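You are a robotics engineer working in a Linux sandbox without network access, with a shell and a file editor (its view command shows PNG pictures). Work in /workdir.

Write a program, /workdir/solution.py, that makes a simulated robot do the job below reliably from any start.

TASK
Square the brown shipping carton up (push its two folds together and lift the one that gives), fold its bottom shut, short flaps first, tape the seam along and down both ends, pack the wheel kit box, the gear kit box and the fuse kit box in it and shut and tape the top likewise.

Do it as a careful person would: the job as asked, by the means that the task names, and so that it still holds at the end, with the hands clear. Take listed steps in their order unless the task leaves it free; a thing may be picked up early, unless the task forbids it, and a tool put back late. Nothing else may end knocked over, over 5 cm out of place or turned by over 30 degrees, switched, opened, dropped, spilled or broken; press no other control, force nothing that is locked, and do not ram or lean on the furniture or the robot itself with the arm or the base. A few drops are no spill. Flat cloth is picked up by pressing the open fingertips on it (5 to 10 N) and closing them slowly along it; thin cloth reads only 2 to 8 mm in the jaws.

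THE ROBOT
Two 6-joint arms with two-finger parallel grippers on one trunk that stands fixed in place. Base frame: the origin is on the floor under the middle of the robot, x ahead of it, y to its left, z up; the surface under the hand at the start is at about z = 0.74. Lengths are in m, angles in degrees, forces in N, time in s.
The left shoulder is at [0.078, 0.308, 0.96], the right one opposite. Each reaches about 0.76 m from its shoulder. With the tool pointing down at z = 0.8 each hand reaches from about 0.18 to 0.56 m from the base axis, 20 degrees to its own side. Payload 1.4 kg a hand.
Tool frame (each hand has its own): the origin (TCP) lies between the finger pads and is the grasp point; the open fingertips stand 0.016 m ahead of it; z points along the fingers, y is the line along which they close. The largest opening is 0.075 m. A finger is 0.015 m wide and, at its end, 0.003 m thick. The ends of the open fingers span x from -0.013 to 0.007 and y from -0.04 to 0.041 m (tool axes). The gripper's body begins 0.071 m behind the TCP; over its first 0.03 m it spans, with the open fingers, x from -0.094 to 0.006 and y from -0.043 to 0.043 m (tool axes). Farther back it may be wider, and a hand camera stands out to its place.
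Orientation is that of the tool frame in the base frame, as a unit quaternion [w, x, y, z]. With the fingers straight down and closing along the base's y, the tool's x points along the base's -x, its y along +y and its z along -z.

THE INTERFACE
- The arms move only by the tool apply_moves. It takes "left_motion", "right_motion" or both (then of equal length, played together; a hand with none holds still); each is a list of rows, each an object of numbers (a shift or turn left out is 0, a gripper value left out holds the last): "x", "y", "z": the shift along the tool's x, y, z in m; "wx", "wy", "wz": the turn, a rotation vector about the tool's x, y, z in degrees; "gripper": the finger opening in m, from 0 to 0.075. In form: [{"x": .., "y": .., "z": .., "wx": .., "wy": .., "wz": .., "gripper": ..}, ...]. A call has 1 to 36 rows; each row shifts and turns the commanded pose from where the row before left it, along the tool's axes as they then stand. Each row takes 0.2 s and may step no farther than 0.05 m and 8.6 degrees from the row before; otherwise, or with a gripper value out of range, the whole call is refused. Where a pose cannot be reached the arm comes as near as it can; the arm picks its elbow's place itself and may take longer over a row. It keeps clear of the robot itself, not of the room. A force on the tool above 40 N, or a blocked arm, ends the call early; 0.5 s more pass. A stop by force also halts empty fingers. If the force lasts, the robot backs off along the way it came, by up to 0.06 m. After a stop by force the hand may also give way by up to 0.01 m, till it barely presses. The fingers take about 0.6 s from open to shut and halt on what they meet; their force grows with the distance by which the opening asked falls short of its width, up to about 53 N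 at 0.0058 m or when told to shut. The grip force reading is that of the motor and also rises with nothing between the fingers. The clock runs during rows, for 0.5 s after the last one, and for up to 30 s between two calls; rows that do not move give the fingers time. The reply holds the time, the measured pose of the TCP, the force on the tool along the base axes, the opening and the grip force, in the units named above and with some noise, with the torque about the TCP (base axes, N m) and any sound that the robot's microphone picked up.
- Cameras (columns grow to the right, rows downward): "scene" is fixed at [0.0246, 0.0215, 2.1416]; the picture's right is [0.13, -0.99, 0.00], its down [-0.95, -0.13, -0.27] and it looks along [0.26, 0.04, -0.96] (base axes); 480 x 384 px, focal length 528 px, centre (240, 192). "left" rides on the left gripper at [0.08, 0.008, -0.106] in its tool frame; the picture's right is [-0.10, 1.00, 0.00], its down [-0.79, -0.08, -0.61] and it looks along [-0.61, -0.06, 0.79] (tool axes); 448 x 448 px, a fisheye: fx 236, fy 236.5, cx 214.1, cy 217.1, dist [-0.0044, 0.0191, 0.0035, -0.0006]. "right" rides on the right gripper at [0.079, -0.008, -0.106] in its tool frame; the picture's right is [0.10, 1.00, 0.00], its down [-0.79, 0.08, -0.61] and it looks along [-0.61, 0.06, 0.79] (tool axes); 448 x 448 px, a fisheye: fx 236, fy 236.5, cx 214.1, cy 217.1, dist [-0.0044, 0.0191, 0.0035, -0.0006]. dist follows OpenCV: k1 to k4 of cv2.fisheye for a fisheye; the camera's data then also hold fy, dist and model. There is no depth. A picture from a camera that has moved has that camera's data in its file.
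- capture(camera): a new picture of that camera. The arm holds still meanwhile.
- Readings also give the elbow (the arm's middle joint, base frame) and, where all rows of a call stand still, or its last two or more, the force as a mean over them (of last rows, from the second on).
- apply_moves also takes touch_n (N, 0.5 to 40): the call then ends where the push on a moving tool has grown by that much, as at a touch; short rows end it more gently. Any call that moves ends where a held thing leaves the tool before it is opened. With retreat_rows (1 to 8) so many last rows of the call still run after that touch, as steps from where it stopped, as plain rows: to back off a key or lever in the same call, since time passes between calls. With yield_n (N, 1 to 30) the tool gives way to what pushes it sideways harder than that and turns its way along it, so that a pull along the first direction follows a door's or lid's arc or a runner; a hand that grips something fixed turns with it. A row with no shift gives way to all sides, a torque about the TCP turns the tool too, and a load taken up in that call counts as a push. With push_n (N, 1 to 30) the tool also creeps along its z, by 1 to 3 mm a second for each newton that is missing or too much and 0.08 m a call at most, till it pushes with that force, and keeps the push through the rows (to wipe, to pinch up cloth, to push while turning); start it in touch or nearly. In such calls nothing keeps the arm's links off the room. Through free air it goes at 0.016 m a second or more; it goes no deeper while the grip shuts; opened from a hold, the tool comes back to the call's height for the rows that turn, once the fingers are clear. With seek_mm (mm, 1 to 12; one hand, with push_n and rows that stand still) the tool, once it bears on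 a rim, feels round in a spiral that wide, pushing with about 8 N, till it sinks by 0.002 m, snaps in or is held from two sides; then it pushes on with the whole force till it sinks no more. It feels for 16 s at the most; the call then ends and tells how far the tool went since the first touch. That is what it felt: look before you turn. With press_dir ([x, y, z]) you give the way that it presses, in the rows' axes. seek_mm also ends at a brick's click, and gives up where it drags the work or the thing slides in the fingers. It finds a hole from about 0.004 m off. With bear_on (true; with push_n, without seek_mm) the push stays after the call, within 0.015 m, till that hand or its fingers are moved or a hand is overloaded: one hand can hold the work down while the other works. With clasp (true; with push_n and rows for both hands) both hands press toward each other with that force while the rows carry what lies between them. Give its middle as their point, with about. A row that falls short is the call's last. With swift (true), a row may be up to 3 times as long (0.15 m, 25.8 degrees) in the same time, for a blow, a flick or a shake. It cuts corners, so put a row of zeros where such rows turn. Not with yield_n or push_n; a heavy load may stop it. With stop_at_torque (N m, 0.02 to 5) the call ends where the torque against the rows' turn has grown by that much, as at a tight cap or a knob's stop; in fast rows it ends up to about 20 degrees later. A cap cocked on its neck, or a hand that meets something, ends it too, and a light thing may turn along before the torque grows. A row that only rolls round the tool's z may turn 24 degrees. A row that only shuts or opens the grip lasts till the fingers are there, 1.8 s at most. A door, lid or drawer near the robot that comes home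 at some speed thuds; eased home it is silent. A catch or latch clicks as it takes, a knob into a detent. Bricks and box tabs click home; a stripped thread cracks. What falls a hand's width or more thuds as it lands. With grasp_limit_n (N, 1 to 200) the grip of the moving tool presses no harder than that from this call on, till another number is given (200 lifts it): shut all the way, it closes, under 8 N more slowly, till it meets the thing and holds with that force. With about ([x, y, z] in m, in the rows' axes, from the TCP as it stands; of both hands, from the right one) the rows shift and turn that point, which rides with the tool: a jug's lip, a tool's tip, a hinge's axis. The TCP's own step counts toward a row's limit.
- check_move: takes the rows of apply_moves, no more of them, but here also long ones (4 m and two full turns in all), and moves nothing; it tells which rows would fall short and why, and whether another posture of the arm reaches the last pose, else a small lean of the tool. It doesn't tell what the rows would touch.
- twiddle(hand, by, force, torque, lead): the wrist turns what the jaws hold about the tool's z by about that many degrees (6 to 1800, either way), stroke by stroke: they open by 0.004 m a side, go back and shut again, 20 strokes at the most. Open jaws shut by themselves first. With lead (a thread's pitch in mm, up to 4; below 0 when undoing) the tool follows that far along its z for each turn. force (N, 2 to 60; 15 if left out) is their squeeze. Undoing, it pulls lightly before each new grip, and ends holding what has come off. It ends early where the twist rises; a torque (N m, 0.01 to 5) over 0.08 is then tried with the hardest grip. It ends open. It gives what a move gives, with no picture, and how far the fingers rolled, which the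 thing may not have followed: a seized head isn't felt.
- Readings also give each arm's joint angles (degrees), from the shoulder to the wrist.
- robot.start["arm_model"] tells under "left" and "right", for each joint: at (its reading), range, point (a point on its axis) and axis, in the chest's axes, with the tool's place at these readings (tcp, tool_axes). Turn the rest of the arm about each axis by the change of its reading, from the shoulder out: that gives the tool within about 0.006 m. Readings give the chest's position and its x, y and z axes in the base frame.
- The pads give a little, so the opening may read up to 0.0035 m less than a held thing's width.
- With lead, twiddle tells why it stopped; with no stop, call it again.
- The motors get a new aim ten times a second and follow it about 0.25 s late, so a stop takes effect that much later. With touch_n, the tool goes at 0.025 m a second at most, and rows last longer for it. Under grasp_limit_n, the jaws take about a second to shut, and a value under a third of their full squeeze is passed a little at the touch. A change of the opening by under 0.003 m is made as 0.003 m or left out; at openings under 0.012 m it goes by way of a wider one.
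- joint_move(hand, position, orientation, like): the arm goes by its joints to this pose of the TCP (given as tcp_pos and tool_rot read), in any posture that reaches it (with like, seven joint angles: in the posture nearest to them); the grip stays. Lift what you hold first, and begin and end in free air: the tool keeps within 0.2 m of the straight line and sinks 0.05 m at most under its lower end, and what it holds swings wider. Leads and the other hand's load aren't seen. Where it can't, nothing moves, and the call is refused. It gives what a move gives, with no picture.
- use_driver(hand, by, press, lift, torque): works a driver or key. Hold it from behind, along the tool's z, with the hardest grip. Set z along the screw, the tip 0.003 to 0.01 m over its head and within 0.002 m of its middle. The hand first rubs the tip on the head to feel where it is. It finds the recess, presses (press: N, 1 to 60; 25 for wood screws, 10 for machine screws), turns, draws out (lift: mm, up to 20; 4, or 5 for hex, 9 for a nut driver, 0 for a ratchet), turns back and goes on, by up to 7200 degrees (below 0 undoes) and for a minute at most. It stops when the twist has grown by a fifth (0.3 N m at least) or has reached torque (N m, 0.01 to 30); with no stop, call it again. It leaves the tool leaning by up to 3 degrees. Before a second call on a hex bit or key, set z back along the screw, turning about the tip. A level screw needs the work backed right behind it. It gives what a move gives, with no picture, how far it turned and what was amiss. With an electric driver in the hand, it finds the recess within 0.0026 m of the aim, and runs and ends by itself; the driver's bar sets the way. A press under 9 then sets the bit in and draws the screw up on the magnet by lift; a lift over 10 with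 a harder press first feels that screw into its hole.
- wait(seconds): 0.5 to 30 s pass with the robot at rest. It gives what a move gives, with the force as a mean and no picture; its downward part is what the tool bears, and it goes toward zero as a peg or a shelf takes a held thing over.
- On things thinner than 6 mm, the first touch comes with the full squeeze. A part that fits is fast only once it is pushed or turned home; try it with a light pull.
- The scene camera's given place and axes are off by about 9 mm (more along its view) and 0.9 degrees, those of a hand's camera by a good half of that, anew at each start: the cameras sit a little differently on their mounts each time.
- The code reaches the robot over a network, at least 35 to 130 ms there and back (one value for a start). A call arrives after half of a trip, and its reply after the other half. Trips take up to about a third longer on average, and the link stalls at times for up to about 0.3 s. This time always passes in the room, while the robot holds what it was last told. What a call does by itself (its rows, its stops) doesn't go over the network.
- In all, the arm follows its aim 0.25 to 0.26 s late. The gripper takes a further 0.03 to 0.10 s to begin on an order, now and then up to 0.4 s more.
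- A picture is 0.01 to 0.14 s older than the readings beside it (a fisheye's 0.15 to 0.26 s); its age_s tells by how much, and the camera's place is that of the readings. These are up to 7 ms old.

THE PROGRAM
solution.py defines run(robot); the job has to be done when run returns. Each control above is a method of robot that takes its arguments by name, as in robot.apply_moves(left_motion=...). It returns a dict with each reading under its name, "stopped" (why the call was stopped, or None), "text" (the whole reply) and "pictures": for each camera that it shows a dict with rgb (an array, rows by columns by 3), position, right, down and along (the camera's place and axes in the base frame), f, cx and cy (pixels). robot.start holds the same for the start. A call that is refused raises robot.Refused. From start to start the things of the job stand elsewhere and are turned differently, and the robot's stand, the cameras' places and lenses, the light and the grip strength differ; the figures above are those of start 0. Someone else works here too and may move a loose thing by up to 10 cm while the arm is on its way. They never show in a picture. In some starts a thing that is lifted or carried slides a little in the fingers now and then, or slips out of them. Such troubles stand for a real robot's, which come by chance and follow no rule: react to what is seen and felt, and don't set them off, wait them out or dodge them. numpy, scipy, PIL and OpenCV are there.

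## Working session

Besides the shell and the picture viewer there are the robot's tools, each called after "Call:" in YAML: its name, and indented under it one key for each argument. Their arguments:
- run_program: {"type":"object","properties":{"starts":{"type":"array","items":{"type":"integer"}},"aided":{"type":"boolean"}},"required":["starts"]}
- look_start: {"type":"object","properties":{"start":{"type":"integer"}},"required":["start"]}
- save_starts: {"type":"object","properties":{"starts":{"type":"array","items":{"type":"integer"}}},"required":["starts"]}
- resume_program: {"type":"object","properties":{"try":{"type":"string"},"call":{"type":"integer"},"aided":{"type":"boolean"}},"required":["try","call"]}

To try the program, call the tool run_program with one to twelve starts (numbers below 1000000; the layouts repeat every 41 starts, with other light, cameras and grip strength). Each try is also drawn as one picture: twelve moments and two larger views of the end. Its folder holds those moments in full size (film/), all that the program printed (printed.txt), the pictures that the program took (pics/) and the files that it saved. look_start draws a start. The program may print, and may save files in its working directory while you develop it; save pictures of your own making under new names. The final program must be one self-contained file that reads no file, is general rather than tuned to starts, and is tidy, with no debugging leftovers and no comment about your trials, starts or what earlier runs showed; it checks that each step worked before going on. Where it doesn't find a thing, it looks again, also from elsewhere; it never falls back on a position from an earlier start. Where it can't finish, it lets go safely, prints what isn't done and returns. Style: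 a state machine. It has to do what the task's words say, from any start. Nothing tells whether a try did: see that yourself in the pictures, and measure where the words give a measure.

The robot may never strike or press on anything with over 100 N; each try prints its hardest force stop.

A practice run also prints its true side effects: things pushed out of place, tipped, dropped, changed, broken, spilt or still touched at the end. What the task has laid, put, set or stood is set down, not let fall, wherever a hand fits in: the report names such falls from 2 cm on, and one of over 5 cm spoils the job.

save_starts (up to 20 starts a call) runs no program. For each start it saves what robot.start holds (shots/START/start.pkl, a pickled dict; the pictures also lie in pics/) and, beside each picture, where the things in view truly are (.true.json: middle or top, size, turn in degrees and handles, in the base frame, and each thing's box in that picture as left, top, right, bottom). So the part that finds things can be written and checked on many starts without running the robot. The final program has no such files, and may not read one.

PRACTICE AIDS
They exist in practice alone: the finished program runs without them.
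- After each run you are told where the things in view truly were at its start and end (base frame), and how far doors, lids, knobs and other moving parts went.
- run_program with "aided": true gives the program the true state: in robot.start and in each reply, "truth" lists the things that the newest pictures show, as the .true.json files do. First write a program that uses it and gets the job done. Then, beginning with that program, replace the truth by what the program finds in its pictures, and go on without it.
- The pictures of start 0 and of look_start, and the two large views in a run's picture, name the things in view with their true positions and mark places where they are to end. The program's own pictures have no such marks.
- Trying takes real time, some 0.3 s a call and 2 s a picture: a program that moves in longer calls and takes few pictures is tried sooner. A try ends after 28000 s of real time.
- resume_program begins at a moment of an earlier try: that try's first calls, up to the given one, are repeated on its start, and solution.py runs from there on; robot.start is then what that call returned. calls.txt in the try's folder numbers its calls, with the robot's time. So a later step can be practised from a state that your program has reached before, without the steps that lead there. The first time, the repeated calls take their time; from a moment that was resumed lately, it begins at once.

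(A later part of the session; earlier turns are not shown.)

```bash
cd /workdir; ls; wc -l src/*.py; cat /tmp/dry.txt | head -50
```

```text
build.sh
camlib.py
core.py
cr.py
data.py
dev.py
dev2.py
dry.py
dry2.py
ed.py
ends.sh
exp
geo.py
geo2.py
geo3.py
gl.sh
kin.py
last.sh
lg.sh
lg2.sh
lib.py
lib0.py
lib1.py
mk.sh
old
pics
pt
runs
shots
sm.sh
solution.py
src
start0
starts.py
t_anchor.py
t_ba.py
t_cal.py
t_cal2.py
t_camerr.py
t_car.py
t_clasp.py
t_design.py
t_edge.py
t_find.py
t_fit.py
t_gauge.py
t_gun.py
t_hist.py
t_scan.py
t_stiff.py
t_table.py
t_tape.py
t_tape2.py
tools_view.py
v
vp.sh
  170 src/a_arms.py
  141 src/b_rig.py
  127 src/c_calib.py
  314 src/d_things.py
  353 src/e_skills.py
  169 src/f_job.py
 1274 total
secs 791.8000000000061 856.800000000007
tape:293                 room r    n=40  s0:2mast/t1 s1:2mast/t1 s2:2mast/t1 s3:2mast/t1
stow:350                 room r    n=14  s14:7kits/t3 s23:7kits/t3 s28:7kits/t3 s0:7kits/t3
stow:353                 carton r  n=40  s19:-6/t3 s26:-6/t3 s2:-6/t3 s4:-6/t3
shift:156                gun r     n=3  s39:1/t3 s12:4/t3 s27:6/t3
look:58<survey           cartonroom n=1  s37:4leaflet/t0
```

```bash
cd /workdir; cat src/a_arms.py src/b_rig.py
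```

```text
import collections
import copy
import functools
import itertools
import math
import re

import cv2
import numpy as np
from scipy import ndimage, optimize
from scipy.spatial.transform import Rotation

# ---------------------------------------------------------------- geometry

X, Y, Z = np.eye(3)
DOWN = np.diag([-1.0, 1.0, -1.0])


def unit(v):
    v = np.asarray(v, float)
    return v / np.linalg.norm(v, axis=-1, keepdims=True)


def turned(degrees):
    return cv2.Rodrigues(np.radians(np.asarray(degrees, float)))[0]


def rot(axis, degrees):
    return turned(unit(axis) * degrees)


def rotvec(R):
    return np.degrees(Rotation.from_matrix(R).as_rotvec())


def sin(degrees):
    return math.sin(math.radians(degrees))


def cos(degrees):
    return math.cos(math.radians(degrees))


def heading(degrees):
    return np.array([cos(degrees), sin(degrees), 0.0])


def azimuth(v):
    return math.degrees(math.atan2(v[1], v[0]))


def wrap(degrees, period=360):
    return (degrees + period / 2) % period - period / 2


def down(yaw=0.0, pitch=0.0, side=0.0):
    """Fingers down, then leaning to the left by side and forward by pitch, then turned by yaw."""
    return rot(Z, yaw) @ rot(Y, -pitch) @ rot(X, side) @ DOWN


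class Pose:
    """A place and an orientation; as a goal of the tool, also the wrench (about the TCP) that it is to bear there."""

    def __init__(self, p, R, wrench=None):
        self.p, self.R = np.asarray(p, float), R
        self.wrench = np.zeros(6) if wrench is None else wrench

    def __matmul__(self, other):
        return Pose(self.at(other.p), self.R @ other.R, (other.wrench.reshape(2, 3) @ self.R.T).ravel())

    def key(self, **goals):
        """The hands' goals, given in these axes, in those of the base."""
        return {hand: self @ goal for hand, goal in goals.items()}

    def inverse(self):
        return Pose(-self.p @ self.R, self.R.T)

    def at(self, local):
        return self.p + np.asarray(local, float) @ self.R.T

    def local(self, points):
        return (points - self.p) @ self.R

    def loaded(self, point, force):
        return Pose(self.p, self.R, self.wrench + np.r_[force, np.cross(point - self.p, force)])

    def shifted(self, by):
        return Pose(self.p + by, self.R, self.wrench)

    def free(self):
        return Pose(self.p, self.R)

    def toward(self, other, t):
        return Pose(self.p + t * (other.p - self.p), self.R @ turned(t * rotvec(self.R.T @ other.R)),
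                    self.wrench + t * (other.wrench - self.wrench))


class Trouble(Exception):
    """A step did not go as planned."""


# ---------------------------------------------------------------- the arms

HANDS = ('left', 'right')
SIDE = {'left': 1, 'right': -1}
TIP = (0, 0, 0.016)
JOINT_RANGE = np.array([[-148, 148], [-88, 118], [29, 174], [-87.5, 87.5], [3, 177], [-117, 117]])
UPPER_ARM, FOREARM, FOREARM_BEND, WRIST = 0.264, 0.25224, 13.76, 0.0738
HAND = np.array([0.044, 0.0, 0.1667])
HAND_WEIGHT, HAND_CENTRE = 12.0, (-0.035, 0, -0.125)
SOFTNESS = np.degrees(1 / np.array([70.0, 68.0, 65.0, 13.0, 12.0, 10.0]))  # of the motors, degrees per N m
GIVE = np.array([0.07, 0.07, 0.07, 1.0, 1.0, 1.0])  # behind the motors, unseen in the readings
FRICTION = np.array([0.36, 0.95, 0.95, 1.05, 0.85, 0.82])  # degrees by which a moving joint trails
PLAY = np.array([0.15, 0.05, 0.0, 0.2, 0.26, 0.38])
SAG = np.array([0.0, 0.0, 0.25, 0.0, 0.0, 0.0])


def shoulder(hand):
    return np.array([0.06, 0.3 * SIDE[hand], 0.96])


def links(hand, q):
    """Joint places, joint axes and the tool's pose at the joint angles q."""
    s = -SIDE[hand]
    R = rot(Z, s * q[0])
    across = R[:, 1]
    points = [shoulder(hand), shoulder(hand) + 0.02 * R[:, 0]]
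    for angle, bend, length in zip(q[1:4], (0, FOREARM_BEND, 0), (UPPER_ARM, FOREARM, WRIST)):
        R = R @ rot(Y, angle)
        points.append(points[-1] + length * R @ [-sin(bend), 0, cos(bend)])
    tool = R @ rot(X, s * (q[4] - 90)) @ rot(Z, s * q[5])
    axes = [s * Z, across, across, across, s * R[:, 0], s * tool[:, 2]]
    return np.array(points + points[-1:]), np.array(axes), Pose(points[-1] + tool @ HAND, tool)


def forward(hand, q):
    return links(hand, q)[2]


def inverse(hand, pose):
    """Joint angles for a tool pose, and by how many degrees they stay within their ranges."""
    s = -SIDE[hand]
    w = pose.at(-HAND) - shoulder(hand)
    yaw = azimuth(w)
    pitch, a, b = Rotation.from_matrix(rot(Z, -yaw) @ pose.R).as_euler('YXZ', degrees=True)
    if pitch < -30:
        pitch += 360
    out = math.hypot(w[0], w[1]) - 0.02 - WRIST * sin(pitch)
    up = w[2] - WRIST * cos(pitch)
    span = math.hypot(out, up)
    bend = math.acos(np.clip((span ** 2 - UPPER_ARM ** 2 - FOREARM ** 2) / (2 * UPPER_ARM * FOREARM), -1, 1))
    lift = math.atan2(out, up) - math.atan2(FOREARM * math.sin(bend), UPPER_ARM + FOREARM * math.cos(bend))
    q = np.array([s * yaw, math.degrees(lift), math.degrees(bend) + FOREARM_BEND, 0.0, 90 + s * a, s * b])
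    q[3] = pitch - q[1] - q[2]
    margin = min((q - JOINT_RANGE[:, 0]).min(), (JOINT_RANGE[:, 1] - q).min(), (UPPER_ARM + FOREARM - span) * 1000)
    return q, margin


def bending(hand, q, wrench):
    """By how many degrees a load on the tool turns each motor, and how far each joint gives besides."""
    points, axes, tool = links(hand, q)
    load = np.cross(axes, tool.p - points) @ wrench[:3] + axes @ wrench[3:]
    weight = -HAND_WEIGHT * np.cross(axes, tool.at(HAND_CENTRE) - points)[:, 2]
    return SOFTNESS * load, GIVE * (load + weight)


def touch(point, R, local=TIP, force=(0, 0, 0)):
    """The goal at which the tool's own point `local` lies at `point` and bears `force` there."""
    point = np.asarray(point, float)
    return Pose(point - R @ np.asarray(local, float), R).loaded(point, np.asarray(force, float))


def read_pose(reading, hand):
    w, x, y, z = reading[hand + '_tool_rot']
    return Pose(reading[hand + '_tcp_pos'], Rotation.from_quat([x, y, z, w]).as_matrix())


def picture_pose(picture):
    axes = np.column_stack([picture['right'], picture['down'], picture['along']])
    return Pose(picture['position'], Rotation.from_matrix(axes).as_matrix())


Order = collections.namedtuple('Order', 'sent aim drag goal')


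class Arm:
    """Turns goals for the true tool into orders, which lead it by the joints' errors, friction and give."""

    def __init__(self, hand, start):
        self.hand, self.errors, self.opening = hand, np.zeros(12), 0.075
        self.mount = read_pose(start, hand).inverse() @ picture_pose(start['pictures'][hand])
        self.order, self.sure = None, True
        self.stand(read_pose(start, hand))

    def stand(self, sent):
        q = inverse(self.hand, sent)[0]
        self.order = Order(sent, q, np.zeros(6), forward(self.hand, q + self.errors[:6]))

    def joints(self, read):
        """The joint angles behind a reading of the tool, but for the errors of their zeros."""
        q = inverse(self.hand, read)[0]
        return q + bending(self.hand, q, self.order.goal.wrench)[1] - PLAY * self.order.drag

    def orders(self, goals):
        out = [self.order]
        for goal in goals:
            q, margin = inverse(self.hand, goal)
            if margin < -5:
                raise Trouble('the %s hand cannot reach %s' % (self.hand, np.round(goal.p, 2)))
            aim = q - self.errors[:6] - sum(bending(self.hand, q, goal.wrench))
            drag = np.clip(out[-1].drag + (aim - out[-1].aim) / 0.25, -1, 1)
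            sent = forward(self.hand, np.clip(aim + (FRICTION + PLAY) * drag - SAG, *JOINT_RANGE.T))
            out.append(Order(sent, aim, drag, goal))
        return out


def steps(a, b, step, turn):
    return max(np.linalg.norm(b.p - a.p) / step, np.linalg.norm(rotvec(a.R.T @ b.R)) / turn)


class Rig:
    """The robot: both arms, their grippers and their cameras."""

    def __init__(self, robot):
        self.robot, self.reading, self.heard = robot, robot.start, collections.Counter()
        self.arms = {hand: Arm(hand, robot.start) for hand in HANDS}

    def goal(self, hand):
        return self.arms[hand].order.goal

    def pose(self, hand):
        arm = self.arms[hand]
        return forward(hand, arm.joints(read_pose(self.reading, hand)) + arm.errors[:6])

    def width(self, hand):
        return self.reading[hand + '_grip_width']

    def call(self, control, hands, **arguments):
        self.reading = getattr(self.robot, control)(**arguments)
        text = self.reading['text']
        self.heard.update(re.findall(r'\b(rip|snap)\b', text))
        if self.reading['stopped'] or 'out of reach' in text:
            for hand in hands:
                self.arms[hand].stand(read_pose(self.reading, hand))
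                self.arms[hand].sure = False
            raise Trouble(self.reading['stopped'] or 'an arm fell short')

    def path(self, keys, step, turn, arc):
        here = {hand: self.goal(hand) for key in keys for hand in key}
        path = {hand: [] for hand in here}
        for key in keys:
            there = {**here, **key}
            rows = max(max(steps(here[h], there[h], step, turn),
                           np.linalg.norm(there[h].wrench[:3] - here[h].wrench[:3]) / 2, 1) for h in here)
            ends = {h: (inverse(h, here[h])[0], inverse(h, there[h])[0]) for h in here}
            if arc:
                rows = max(rows, *(np.abs(b - a).max() / turn for a, b in ends.values()))
            for t in np.linspace(0, 1, math.ceil(rows) + 1)[1:]:
                for hand, (a, b) in ends.items():
                    pose = here[hand].toward(there[hand], t)
                    on = forward(hand, a + t * (b - a)) if arc and t < 1 else pose
                    path[hand].append(Pose(on.p, on.R, pose.wrench))
            here = there
        return path

    def move(self, *keys, step=0.025, turn=6.0, arc=False, grip=None, rest=0, **options):
        """Go through the keys ({hand: goal}), straight or (arc) by the joints, and stand for `rest` rows."""
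        path = self.path(keys, step, turn, arc)
        plans = {hand: self.arms[hand].orders(goals + goals[-1:] * rest) for hand, goals in path.items()}
        for hand, opening in (grip or {}).items():
            self.arms[hand].opening = opening
        rows = []
        for before, after in itertools.pairwise(zip(*plans.values())):
            parts = math.ceil(max(1, *(steps(a.sent, b.sent, 0.048, 8.3) for a, b in zip(before, after))))
            rows += [[b._replace(sent=a.sent.toward(b.sent, k / parts)) for a, b in zip(before, after)]
                     for k in range(1, parts + 1)]
        size = math.ceil(len(rows) / math.ceil(len(rows) / 36))
        for first in range(0, len(rows), size):
            self.send(dict(zip(plans, zip(*rows[first:first + size]))), options)

    def send(self, orders, options):
        motion = {}
        for hand, column in orders.items():
            arm, rows = self.arms[hand], []
            for order in column:
                step, arm.order = arm.order.sent.inverse() @ order.sent, order
                numbers = map(float, (*step.p, *rotvec(step.R), arm.opening))
                rows.append(dict(zip(('x', 'y', 'z', 'wx', 'wy', 'wz', 'gripper'), numbers)))
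            motion[hand + '_motion'] = rows
        self.call('apply_moves', orders, **motion, **options)

    def regain(self, hand):
        """After a stop, and in free air: send the arm to an absolute pose, so that its command is known again."""
        arm = self.arms[hand]
        x, y, z, w = Rotation.from_matrix(arm.order.sent.R).as_quat().tolist()
        self.call('joint_move', [hand], hand=hand, position=arm.order.sent.p.tolist(), orientation=[w, x, y, z])
        arm.sure = True

    def grip(self, hand, opening, limit=200):
        self.arms[hand].opening = opening
        self.call('apply_moves', [hand], **{hand + '_motion': [{'gripper': opening}]}, grasp_limit_n=limit)
        return self.width(hand)

    def wait(self, seconds):
        self.call('wait', HANDS, seconds=seconds)

    def view(self, hand):
        arm, picture = self.arms[hand], self.robot.capture(camera=hand)['pictures'][hand]
        view = View(picture, hand, arm.joints(picture_pose(picture) @ arm.mount.inverse()))
        view.pose = camera_pose(hand, view.q, arm.mount, arm.errors)
        return view
```

```bash
cd /workdir; cat src/c_calib.py src/d_things.py
```

```text
# ---------------------------------------------------------------- pictures

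WAYS, VIEW_ROWS = 12, 290


class View:
    """A hand camera's picture, the joint angles that it was taken at, and the camera's pose."""

    def __init__(self, picture, hand, q):
        self.rgb, self.hand, self.q, self.pose = picture['rgb'], hand, q, None
        self.focal, self.centre = np.array([picture['f'], picture['fy']]), np.array([picture['cx'], picture['cy']])
        self.lens = np.r_[picture['dist'][::-1], 1]

    def rays(self, pixels):
        """Directions in the camera's own axes."""
        v = (np.asarray(pixels, float) - self.centre) / self.focal
        radius, angles = np.linalg.norm(v, axis=-1, keepdims=True) + 1e-9, np.linspace(0, 1.5, 400)
        angle = np.interp(radius, angles * np.polyval(self.lens, angles ** 2), angles)
        return np.concatenate([v / radius * np.sin(angle), np.cos(angle)], -1)

    def project(self, points):
        """The rows and the columns at which the points appear."""
        x, y, z = np.moveaxis(self.pose.local(points).astype(np.float32), -1, 0)
        off = np.sqrt(x * x + y * y) + 1e-9
        angle = np.minimum(np.arctan2(off, z), 1.5)
        scale = angle * np.polyval(self.lens.astype(np.float32), angle * angle) / off
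        return np.array([self.centre[1] + self.focal[1] * scale * y, self.centre[0] + self.focal[0] * scale * x])

    def clear(self):
        """Mask of the pixels that show neither the gripper nor the lens's rim."""
        mask = np.zeros(self.rgb.shape[:2], np.uint8)
        cv2.circle(mask, tuple(map(int, self.centre)), 245, 1, -1)
        gripper = [(138, 160), (300, 160), (370, 295), (335, 448), (85, 448), (50, 295)]
        return cv2.fillPoly(mask, [np.array(gripper)], 0)

    def features(self):
        grey = cv2.createCLAHE(2.0, (6, 6)).apply(cv2.cvtColor(self.rgb, cv2.COLOR_RGB2GRAY))
        spots, marks = cv2.SIFT_create(1500, contrastThreshold=0.02).detectAndCompute(grey, self.clear)
        return self.rays([spot.pt for spot in spots]), np.sqrt(marks / marks.sum(1, keepdims=True))

    def edges(self):
        """For each direction and pixel, how much more a step or line runs that way than by chance: sharp, blurred."""
        light = np.log(self.rgb[:VIEW_ROWS].astype(np.float32) + 12)
        image = light @ np.array([[1 / 3, 1, 0], [1 / 3, -1, 1], [1 / 3, 0, -1]], np.float32)
        y, x = np.mgrid[-8:9, -8:9]
        maps = []
        for way in np.arange(WAYS) * 180 / WAYS:
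            along, across = x * cos(way) + y * sin(way), y * cos(way) - x * sin(way)
            bell = np.exp(-along ** 2 / 24 - across ** 2 / 2)
            kernels = bell * across, bell * (across ** 2 - np.average(across ** 2, weights=bell))
            maps.append(np.sqrt(sum(cv2.filter2D(image, -1, 2 * k / np.abs(k).sum()) ** 2 for k in kernels).sum(2)))
        maps = np.array(maps) / (0.04 + 1.3 * cv2.GaussianBlur(np.max(maps, 0), (0, 0), 3))
        maps = (maps - 0.35) * self.clear[:VIEW_ROWS]
        return maps, np.array([cv2.GaussianBlur(layer, (0, 0), 2) for layer in maps])

    def shows(self, points):
        return ndimage.map_coordinates(self.clear[:VIEW_ROWS], self.project(points), order=0) > 0

    def crossing(self, points, directions):
        """For edges through the points: their pixels, the number of the way that they run, and their normals."""
        at = self.project(points)
        angle = np.arctan2(*(self.project(points + 1e-3 * directions) - at))
        return at, np.round(angle * WAYS / np.pi) % WAYS, np.array([np.cos(angle), -np.sin(angle)])

    def sample(self, way, at, rough=False):
        return ndimage.map_coordinates(self.edges[rough], np.broadcast_arrays(way, *at), order=0 if rough else 1)

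    def support(self, points, directions, shifts=0.0, rough=False):
        """How well the picture bears out edges that run through the (slightly shifted) points in the directions."""
        return self.sample(self.crossing(*np.broadcast_arrays(points, directions))[1], self.project(points + shifts), rough)

    def colours(self, points):
        at = self.project(points)
        return np.stack([ndimage.map_coordinates(self.rgb[..., k], at, float, 1) for k in range(3)], -1)


def camera_pose(hand, q, mount, errors):
    """The camera's pose, given the errors of the joints' zeros (6), of its mount's turn (3) and of its place (3)."""
    return forward(hand, q + errors[:6]) @ Pose(mount.p + errors[9:], mount.R @ turned(errors[6:9]))


def matches(views):
    """Spots of the room that two views share: the views' numbers and the ray in each."""
    found, out = [view.features() for view in views], []
    for i, j in itertools.combinations(range(len(views)), 2):
        likeness = found[i][1] @ found[j][1].T
        best = likeness.argmax(1)
        second, first = np.partition(likeness, -2, axis=1)[:, -2:].T
        good = (likeness.argmax(0)[best] == np.arange(len(best))) & (1 - first < 0.6 * (1 - second))
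        out.append((np.full(good.sum(), i), np.full(good.sum(), j), found[i][0][good], found[j][0][best[good]]))
    return [np.concatenate(column) for column in zip(*out)]


def calibrate(views, mounts):
    """The errors of both arms (see camera_pose) with which all views agree best, and the share of spots that agree."""
    i, j, a, b = matches(views)
    n, rows = len(views), np.arange(len(i))
    spread = np.r_[np.tile([1.0, 0.6, 0.6, 1.5, 1.5, 2.5] + [0.4] * 3 + [0.004] * 3, 2),
                   np.tile([0.2] * 3 + [0.0007] * 3, n)]
    x = np.zeros(len(spread))
    for scale in np.geomspace(0.08, 0.002, 12).tolist() + [0.002] * 4:
        R, p, chain = np.zeros((n, 3, 3)), np.zeros((n, 3)), np.c_[np.zeros((6 * n, 24)), np.eye(6 * n)]
        for k, view in enumerate(views):
            first = 12 * HANDS.index(view.hand)
            errors, slack = x[first:first + 12], x[24 + 6 * k:30 + 6 * k]
            pose = camera_pose(view.hand, view.q, mounts[view.hand], errors)
            R[k], p[k] = turned(slack[:3]) @ pose.R, pose.p + slack[3:]
            for m, step in enumerate(1e-3 * np.eye(12)):
                other = camera_pose(view.hand, view.q, mounts[view.hand], errors + step)
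                chain[6 * k:6 * k + 6, first + m] = 1e3 * np.r_[rotvec(other.R @ pose.R.T), other.p - pose.p]
        u, v, base = np.einsum('nij,nj->ni', R[i], a), np.einsum('nij,nj->ni', R[j], b), p[j] - p[i]
        normal = np.cross(u, v)
        size = np.sqrt((np.cross(base, u) ** 2 + np.cross(base, v) ** 2).sum(1))
        miss = (base * normal).sum(1) / size
        shift = normal / size[:, None] - base * (miss / (base ** 2).sum(1))[:, None]
        slope = np.zeros((len(i), n, 6))
        slope[rows, i] = np.c_[np.radians(np.cross(u, np.cross(v, base))) / size[:, None], -shift]
        slope[rows, j] = np.c_[np.radians(np.cross(v, np.cross(base, u))) / size[:, None], shift]
        weight = 1 / (scale * (1 + (miss / scale) ** 2))
        slope = slope.reshape(len(i), -1) * weight[:, None]
        x -= np.linalg.solve(chain.T @ (slope.T @ slope) @ chain + np.diag(spread ** -2),
                             chain.T @ (slope.T @ (miss * weight)) + x / spread ** 2)
    return {hand: x[12 * k:12 * k + 12] for k, hand in enumerate(HANDS)}, np.mean(np.abs(miss) < 0.004)


# ---------------------------------------------------------------- the things

TABLE = 0.736  # its height as the calibrated arms measure it


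def ring(corners):
    return np.stack([corners, np.roll(corners, -1, 0)], 1)


def rectangle(length, width, z):
    return np.array([(a * length / 2, b * width / 2, z) for a, b in ((1, 1), (1, -1), (-1, -1), (-1, 1))])


def circle(x, y, z, radius):
    return ring(np.array([(x, y, z) + radius * heading(a) for a in range(0, 360, 15)]))


def dotted(lines, spacing):
    """Points along the lines, and the lines' directions there."""
    counts = np.maximum(np.round(np.linalg.norm(lines[:, 1] - lines[:, 0], axis=1) / spacing).astype(int), 1)
    share = np.concatenate([(np.arange(n) + 0.5) / n for n in counts])[:, None]
    start, end = np.repeat(lines, counts, 0).transpose(1, 0, 2)
    return start + share * (end - start), unit(end - start)


def hidden(points, eye, panels):
    """Which of the points lie behind one of the panels (four corners each) as seen from the eye."""
    corner, a, b = panels[:, 0], panels[:, 1] - panels[:, 0], panels[:, 3] - panels[:, 0]
    axes = np.linalg.inv(np.stack([a, b, unit(np.cross(a, b))], -1))
    near, far = np.einsum('mij,mj->mi', axes, eye - corner), np.einsum('mij,nmj->nmi', axes, points[:, None] - corner)
    crossed = (near[:, 2] * far[..., 2] < 0) & (np.abs(far[..., 2]) > 0.002)
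    hit = near + (far - near) * (near[:, 2] / (near[:, 2] - far[..., 2] + 1e-12))[..., None]
    return (crossed & (np.abs(hit[..., :2] - 0.5) < 0.5).all(-1)).any(1)


def peaks(scores, apart, count):
    tops = np.argwhere(scores == ndimage.maximum_filter(scores, apart))
    return tops[np.argsort(-scores[tuple(tops.T)])[:count]]


class Thing:
    """Something with a pose, edges (lines) that pictures show and faces (panels) that hide them, in its own axes."""
    spacing, period = 0.006, 360

    def __init__(self, pose):
        self.pose, self.fit = pose, 0.0

    def but(self, **changes):
        other = copy.copy(self)
        vars(other).update(changes)
        return other

    def moved(self, by, turn=0.0):
        return self.but(pose=Pose(self.pose.p + by, rot(Z, turn) @ self.pose.R))

    @property
    def yaw(self):
        return azimuth(self.pose.R[:, 0])

    def panels(self):
        return np.zeros((0, 4, 3))

    def seen(self, view, lines=None):
        """The points of its edges that face the camera, and their directions."""
        points, directions = dotted(self.pose.at(self.lines() if lines is None else lines), self.spacing)
        free = ~hidden(points, view.pose.p, self.pose.at(self.panels()))
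        return points[free], directions[free]

    def support(self, views, rough=False, lines=None):
        return sum(view.support(*self.seen(view, lines), rough=rough).sum() for view in views)

    def rated(self, views):
        shown = sum(view.shows(self.seen(view)[0]).sum() for view in views)
        return self.but(fit=self.support(views) / max(shown, 30))

    def nearby(self, views, step, shifts, turn, turns, rough=True, count=1):
        """Itself at the best peaks in a grid of places and turns around where it is."""
        offsets, angles = np.arange(-shifts, shifts + 1) * step, np.arange(-turns, turns + 1) * turn
        grid = np.stack(np.meshgrid(offsets, offsets, 0, indexing='ij'), -1)
        scores = np.zeros((len(angles), len(offsets), len(offsets)))
        for view in views:
            points, directions = self.seen(view)
            for layer, R in zip(scores, (rot(Z, angle) for angle in angles)):
                layer += view.support(self.pose.p + (points - self.pose.p) @ R.T, directions @ R.T, grid, rough).sum(-1)
        return [self.moved(grid[i, j, 0], angles[k]) for k, i, j in peaks(scores, 5, count)]

    def snapped(self, views, reach, swing):
        """Itself, moved on the table to where its edges lie on those of the pictures; fit tells how well."""
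        turn = math.degrees(0.004 / np.linalg.norm(self.lines()[..., :2], axis=-1).max())
        [thing] = self.nearby(views, 0.004, round(reach / 0.004), turn, round(swing / turn))
        [thing] = thing.nearby(views, 0.0015, 3, turn / 3, 3, False)
        return thing.nearby(views, 0.0005, 2, turn / 9, 2, False)[0].rated(views)

    def candidates(self, views, count):
        """The places on the table that its level edges fit best."""
        cell = 0.004
        cells = np.stack(np.meshgrid(np.arange(0.15, 0.8, cell), np.arange(-0.85, 0.45, cell), [0], indexing='ij'), -1)
        cells = cells[:, :, 0]
        ways = np.array([heading(way * 180 / WAYS) for way in range(WAYS)])[:, None]

        @functools.cache
        def plan(z):
            total, count = np.zeros((WAYS,) + cells.shape[:2], np.float32), 1
            for view in views:
                shown = view.shows(cells + z * Z) & (np.linalg.norm(cells + z * Z - view.pose.p, axis=-1) < 0.55)
                total[:, shown] += view.support(cells[shown] + z * Z, ways, rough=True)
                count = count + shown
            return np.pad(total / count, [(0, 0), (64, 64), (64, 64)]).astype(np.float32)

        points, directions = dotted(self.pose.at(self.outline()), 1.5 * self.spacing)
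        angles = np.arange(0, self.period, math.degrees(0.006 / np.linalg.norm((points - self.pose.p)[:, :2], axis=1).max()))
        scores = np.zeros((len(angles),) + cells.shape[:2], np.float32)
        for score, angle in zip(scores, angles):
            spots = 64 + np.round((points - self.pose.p) @ rot(Z, angle).T / cell).astype(int)
            for (i, j, _), z, direction in zip(spots, np.round(points[:, 2] / 0.003) * 0.003, directions):
                way = round((azimuth(direction) + angle) * WAYS / 180) % WAYS
                score += plan(z)[way, i:i + score.shape[0], j:j + score.shape[1]]
        return [self.moved((cells[i, j] - self.pose.p) * [1, 1, 0], angles[k]) for k, i, j in peaks(scores, 7, count)]

    def outline(self):
        return self.lines()

    def merit(self, views):
        return self.fit

    def found(self, views):
        return max((thing.snapped(views, 0.004, 3) for thing in self.candidates(views, 5)), key=lambda t: t.merit(views))

    def refined(self, views):
        return self.snapped(views, 0.024, 10)


class Kit(Thing):
    """A small box with a white label on its top; its pose is that of its foot."""
    spacing, period = 0.005, 180

    def __init__(self, name, size, hue):
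        super().__init__(Pose([0, 0, TABLE + 0.008], np.eye(3)))
        self.name, self.size, self.hue = name, size, hue

    def outline(self):
        length, width, height = self.size
        return np.vstack([ring(rectangle(length - rim, width - rim, height)) for rim in (0, 0.009)])

    def lines(self):
        top, foot = rectangle(*self.size), rectangle(*self.size[:2], 0)
        return np.vstack([self.outline(), ring(foot), np.stack([foot, top], 1)])

    def panels(self):
        top, foot = ring(rectangle(*self.size)), ring(rectangle(*self.size[:2], 0))
        return np.vstack([np.hstack([top, foot[:, ::-1]]), top[None, :, 0]])

    def headed(self, yaw):
        """The same box, with that of its ends in front which is nearer to this direction."""
        return self.moved(0, 180) if abs(wrap(self.yaw - yaw)) > 90 else self

    def merit(self, views):
        """Its fit, weighed by the share of its top's rim that has its colour."""
        length, width, height = self.size
        rim = dotted(self.pose.at(ring(rectangle(length - 0.004, width - 0.004, height))), self.spacing)[0]
        rgb = np.vstack([view.colours(rim[view.shows(rim)]) for view in views] + [np.zeros((1, 3))])
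        hue, saturation, _ = cv2.cvtColor(rgb[None].astype(np.float32), cv2.COLOR_RGB2HSV)[0].T
        return self.fit * (0.2 + np.mean((np.abs(wrap(hue - self.hue)) < 30) & (saturation > 0.25)))


class Gun(Thing):
    """The tape gun on its side: x runs from the handle to the nose, and the origin is at the handle's height."""
    ROLL, ROLLER, GRIP, CENTRE = (0.036, 0.009, 0), (0.14, -0.0505, 0), (-0.05, -0.017, 0), (0.015, 0, 0)

    def __init__(self):
        super().__init__(Pose([0, 0, TABLE + 0.029], np.eye(3)))

    def lines(self):
        handle = ring(rectangle(0.122, 0.025, 0.01)) + (-0.089, -0.017, 0)
        return np.vstack([handle] + [circle(*self.ROLL[:2], 0.024, radius) for radius in (0.055, 0.038)])


class Carton(Thing):
    """A tube of four walls with a flap at either end of each: x runs along it, z to its bottom end.

    spread is the angle between the front and the left wall (90 when square); flaps[end][wall] are the flaps' angles
    inward, for the ends (bottom, top) and the walls (left, back, right, front).
    """
    spacing = 0.008
    LENGTH, WIDTH, FLAP, CARD = 0.22, 0.15, 0.075, 0.003
    HINGE = (0.047, 0.051, 0.047, 0.051)

    def __init__(self):
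        super().__init__(Pose([0, 0, TABLE + 0.0065], np.column_stack([Y, -Z, -X])))
        self.spread, self.flaps = 2.0, np.zeros((2, 4))

    def base(self, wall):
        """The middle of a wall, the direction along it and its outward normal, in the carton's axes."""
        across, along = self.WIDTH / 2 * heading(self.spread), self.LENGTH / 2 * X
        corners = [along + across, along - across, -along - across, -along + across]
        a, b = corners[wall], corners[(wall + 1) % 4]
        normal = np.cross(Z, unit(b - a))
        return (a + b) / 2 + self.CARD / 2 * normal, (b - a) / 2, normal

    def wall(self, wall):
        middle, half, _ = self.base(wall)
        rise = self.HINGE[wall] * Z
        return middle + np.array([-half - rise, half - rise, half + rise, -half + rise])

    def flap(self, end, wall):
        middle, half, normal = self.base(wall)
        out, angle = (1 - 2 * end) * Z, self.flaps[end, wall]
        half, leaf = half - self.CARD * unit(half), self.FLAP * (cos(angle) * out - sin(angle) * normal)
        return middle + self.HINGE[wall] * out + np.array([-half, half, half + leaf, -half + leaf])

    def panels(self):
        return np.array([self.wall(w) for w in range(4)] + [self.flap(e, w) for e in range(2) for w in range(4)])

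    def lines(self):
        if self.spread < 10:
            return self.outline()
        panels = self.panels()
        return np.vstack([panels[:4, 1:3]] + [ring(flap) for flap in panels[4:]])

    def outline(self):
        """Of the flat carton: the upper layer."""
        return np.vstack([self.wall(0)[None, 1:3]] + [ring(self.flap(e, w)) for e in range(2) for w in range(2)])

    @property
    def site(self):
        """Level axes at its centre, with y along it to the robot's left."""
        return Pose(self.pose.p, rot(Z, wrap(self.yaw - 90, 180)))

    @property
    def foot(self):
        """The same axes on the table, under the middle of the front wall."""
        return Pose(self.pose.at(self.base(3)[0]) * [1, 1, 0] + TABLE * Z, self.site.R)

    @property
    def turns(self):
        """Quarter turns from lying on the front wall: 1 is bottom up, 3 upright."""
        return round(math.atan2(self.pose.R[2, 2], -self.pose.R[2, 1]) / (math.pi / 2)) % 4

    def upper(self, side):
        """The index of the upper flap on that side (a direction in the axes of its site)."""
        return self.turns // 2, int(np.argmax([self.pose.R @ self.base(w)[2] @ self.site.R @ side for w in range(4)]))

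    def folded(self, angle, *indices):
        flaps = self.flaps.copy()
        for index in indices:
            flaps[index] = angle
        return self.but(flaps=flaps)

    def opened(self, spread):
        """Itself at another spread, with the front wall where it is."""
        other = self.but(spread=spread)
        return other.moved(self.pose.R @ (self.base(3)[0] - other.base(3)[0]))

    def placed(self, place, yaw):
        return self.moved(np.r_[np.asarray(place)[:2] - self.pose.p[:2], 0], wrap(yaw - self.yaw, 180))

    def tipped(self, degrees):
        """Itself, turned about its length so that the side toward the robot rises."""
        return self.but(pose=Pose(self.pose.p, rot(self.site.R[:, 1], degrees) @ self.pose.R)).rested()

    def rested(self):
        """Itself, lifted or lowered to touch the table."""
        return self.moved((TABLE + self.CARD / 2 - self.pose.at(self.panels())[..., 2].min()) * Z)

    def varied(self, change):
        """Itself, changed in place (two values, mm), direction, spread and upper flaps (degrees)."""
        other = self.moved(np.r_[change[:2], 0] / 1000, change[2])
        if self.spread < 10:
            return other
        flaps = self.flaps.copy()
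        flaps[self.turns // 2] += change[4:] * (self.turns % 2)
        return other.but(spread=np.clip(self.spread + change[3], 12, 135), flaps=flaps).rested()

    def drawn_in(self, views, width):
        """One step toward the edges that the pictures show within `width` pixels of its own."""
        points, directions = dotted(self.pose.at(self.lines()), self.spacing)
        others = [dotted(other.pose.at(other.lines()), self.spacing)[0] for other in map(self.varied, 0.1 * np.eye(8))]
        offsets, normal, target = np.linspace(-width, width, 4 * width + 1)[:, None], np.eye(8) * 0.02, np.zeros(8)
        for view in views:
            free = ~hidden(points, view.pose.p, self.pose.at(self.panels())) & view.shows(points)
            at, way, across = view.crossing(points[free], directions[free])
            support = view.sample(way, at[:, None] + offsets * across[:, None])
            odds = np.exp(6 * support - 2 * (offsets / width) ** 2)
            miss, weight = (odds * offsets).sum(0) / odds.sum(0), np.maximum((odds * support).sum(0) / odds.sum(0), 0)
            slope = np.array([10 * ((view.project(other[free]) - at) * across).sum(0) for other in others])
            normal, target = normal + (slope * weight) @ slope.T, target + (slope * weight) @ miss
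        return self.varied(np.linalg.solve(normal, target))

    def with_flaps_seen(self, views):
        carton, end = self, self.turns // 2
        for wall in range(4 if self.turns % 2 else 0):
            bent = (carton.folded(angle, (end, wall)) for angle in range(-12, 115, 6))
            carton = max(bent, key=lambda c: c.support(views, True, ring(c.flap(end, wall))[1:]))
        return carton

    def fitted(self, views):
        carton = self
        for width in (8, 6, 4, 0, 4, 3, 2, 2):
            carton = carton.drawn_in(views, width) if width else carton.with_flaps_seen(views)
        return carton.rated(views)

    def refined(self, views, reach=0.05, swing=15):
        spreads = [0] if self.spread < 10 else [0, -14, 14]
        guesses = [guess for change in spreads
                   for guess in self.varied(change * np.eye(8)[3]).nearby(views, 0.007, round(reach / 0.007), 3, swing // 3, count=3)]
        guesses.sort(key=lambda guess: -guess.support(views, True))
        return max((guess.fitted(views) for guess in guesses[:4]), key=lambda guess: guess.support(views))


def kits():
    return [Kit('wheel kit box', (0.09, 0.055, 0.034), 215), Kit('gear kit box', (0.095, 0.052, 0.04), 20),
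            Kit('fuse kit box', (0.075, 0.045, 0.028), 125)]
```

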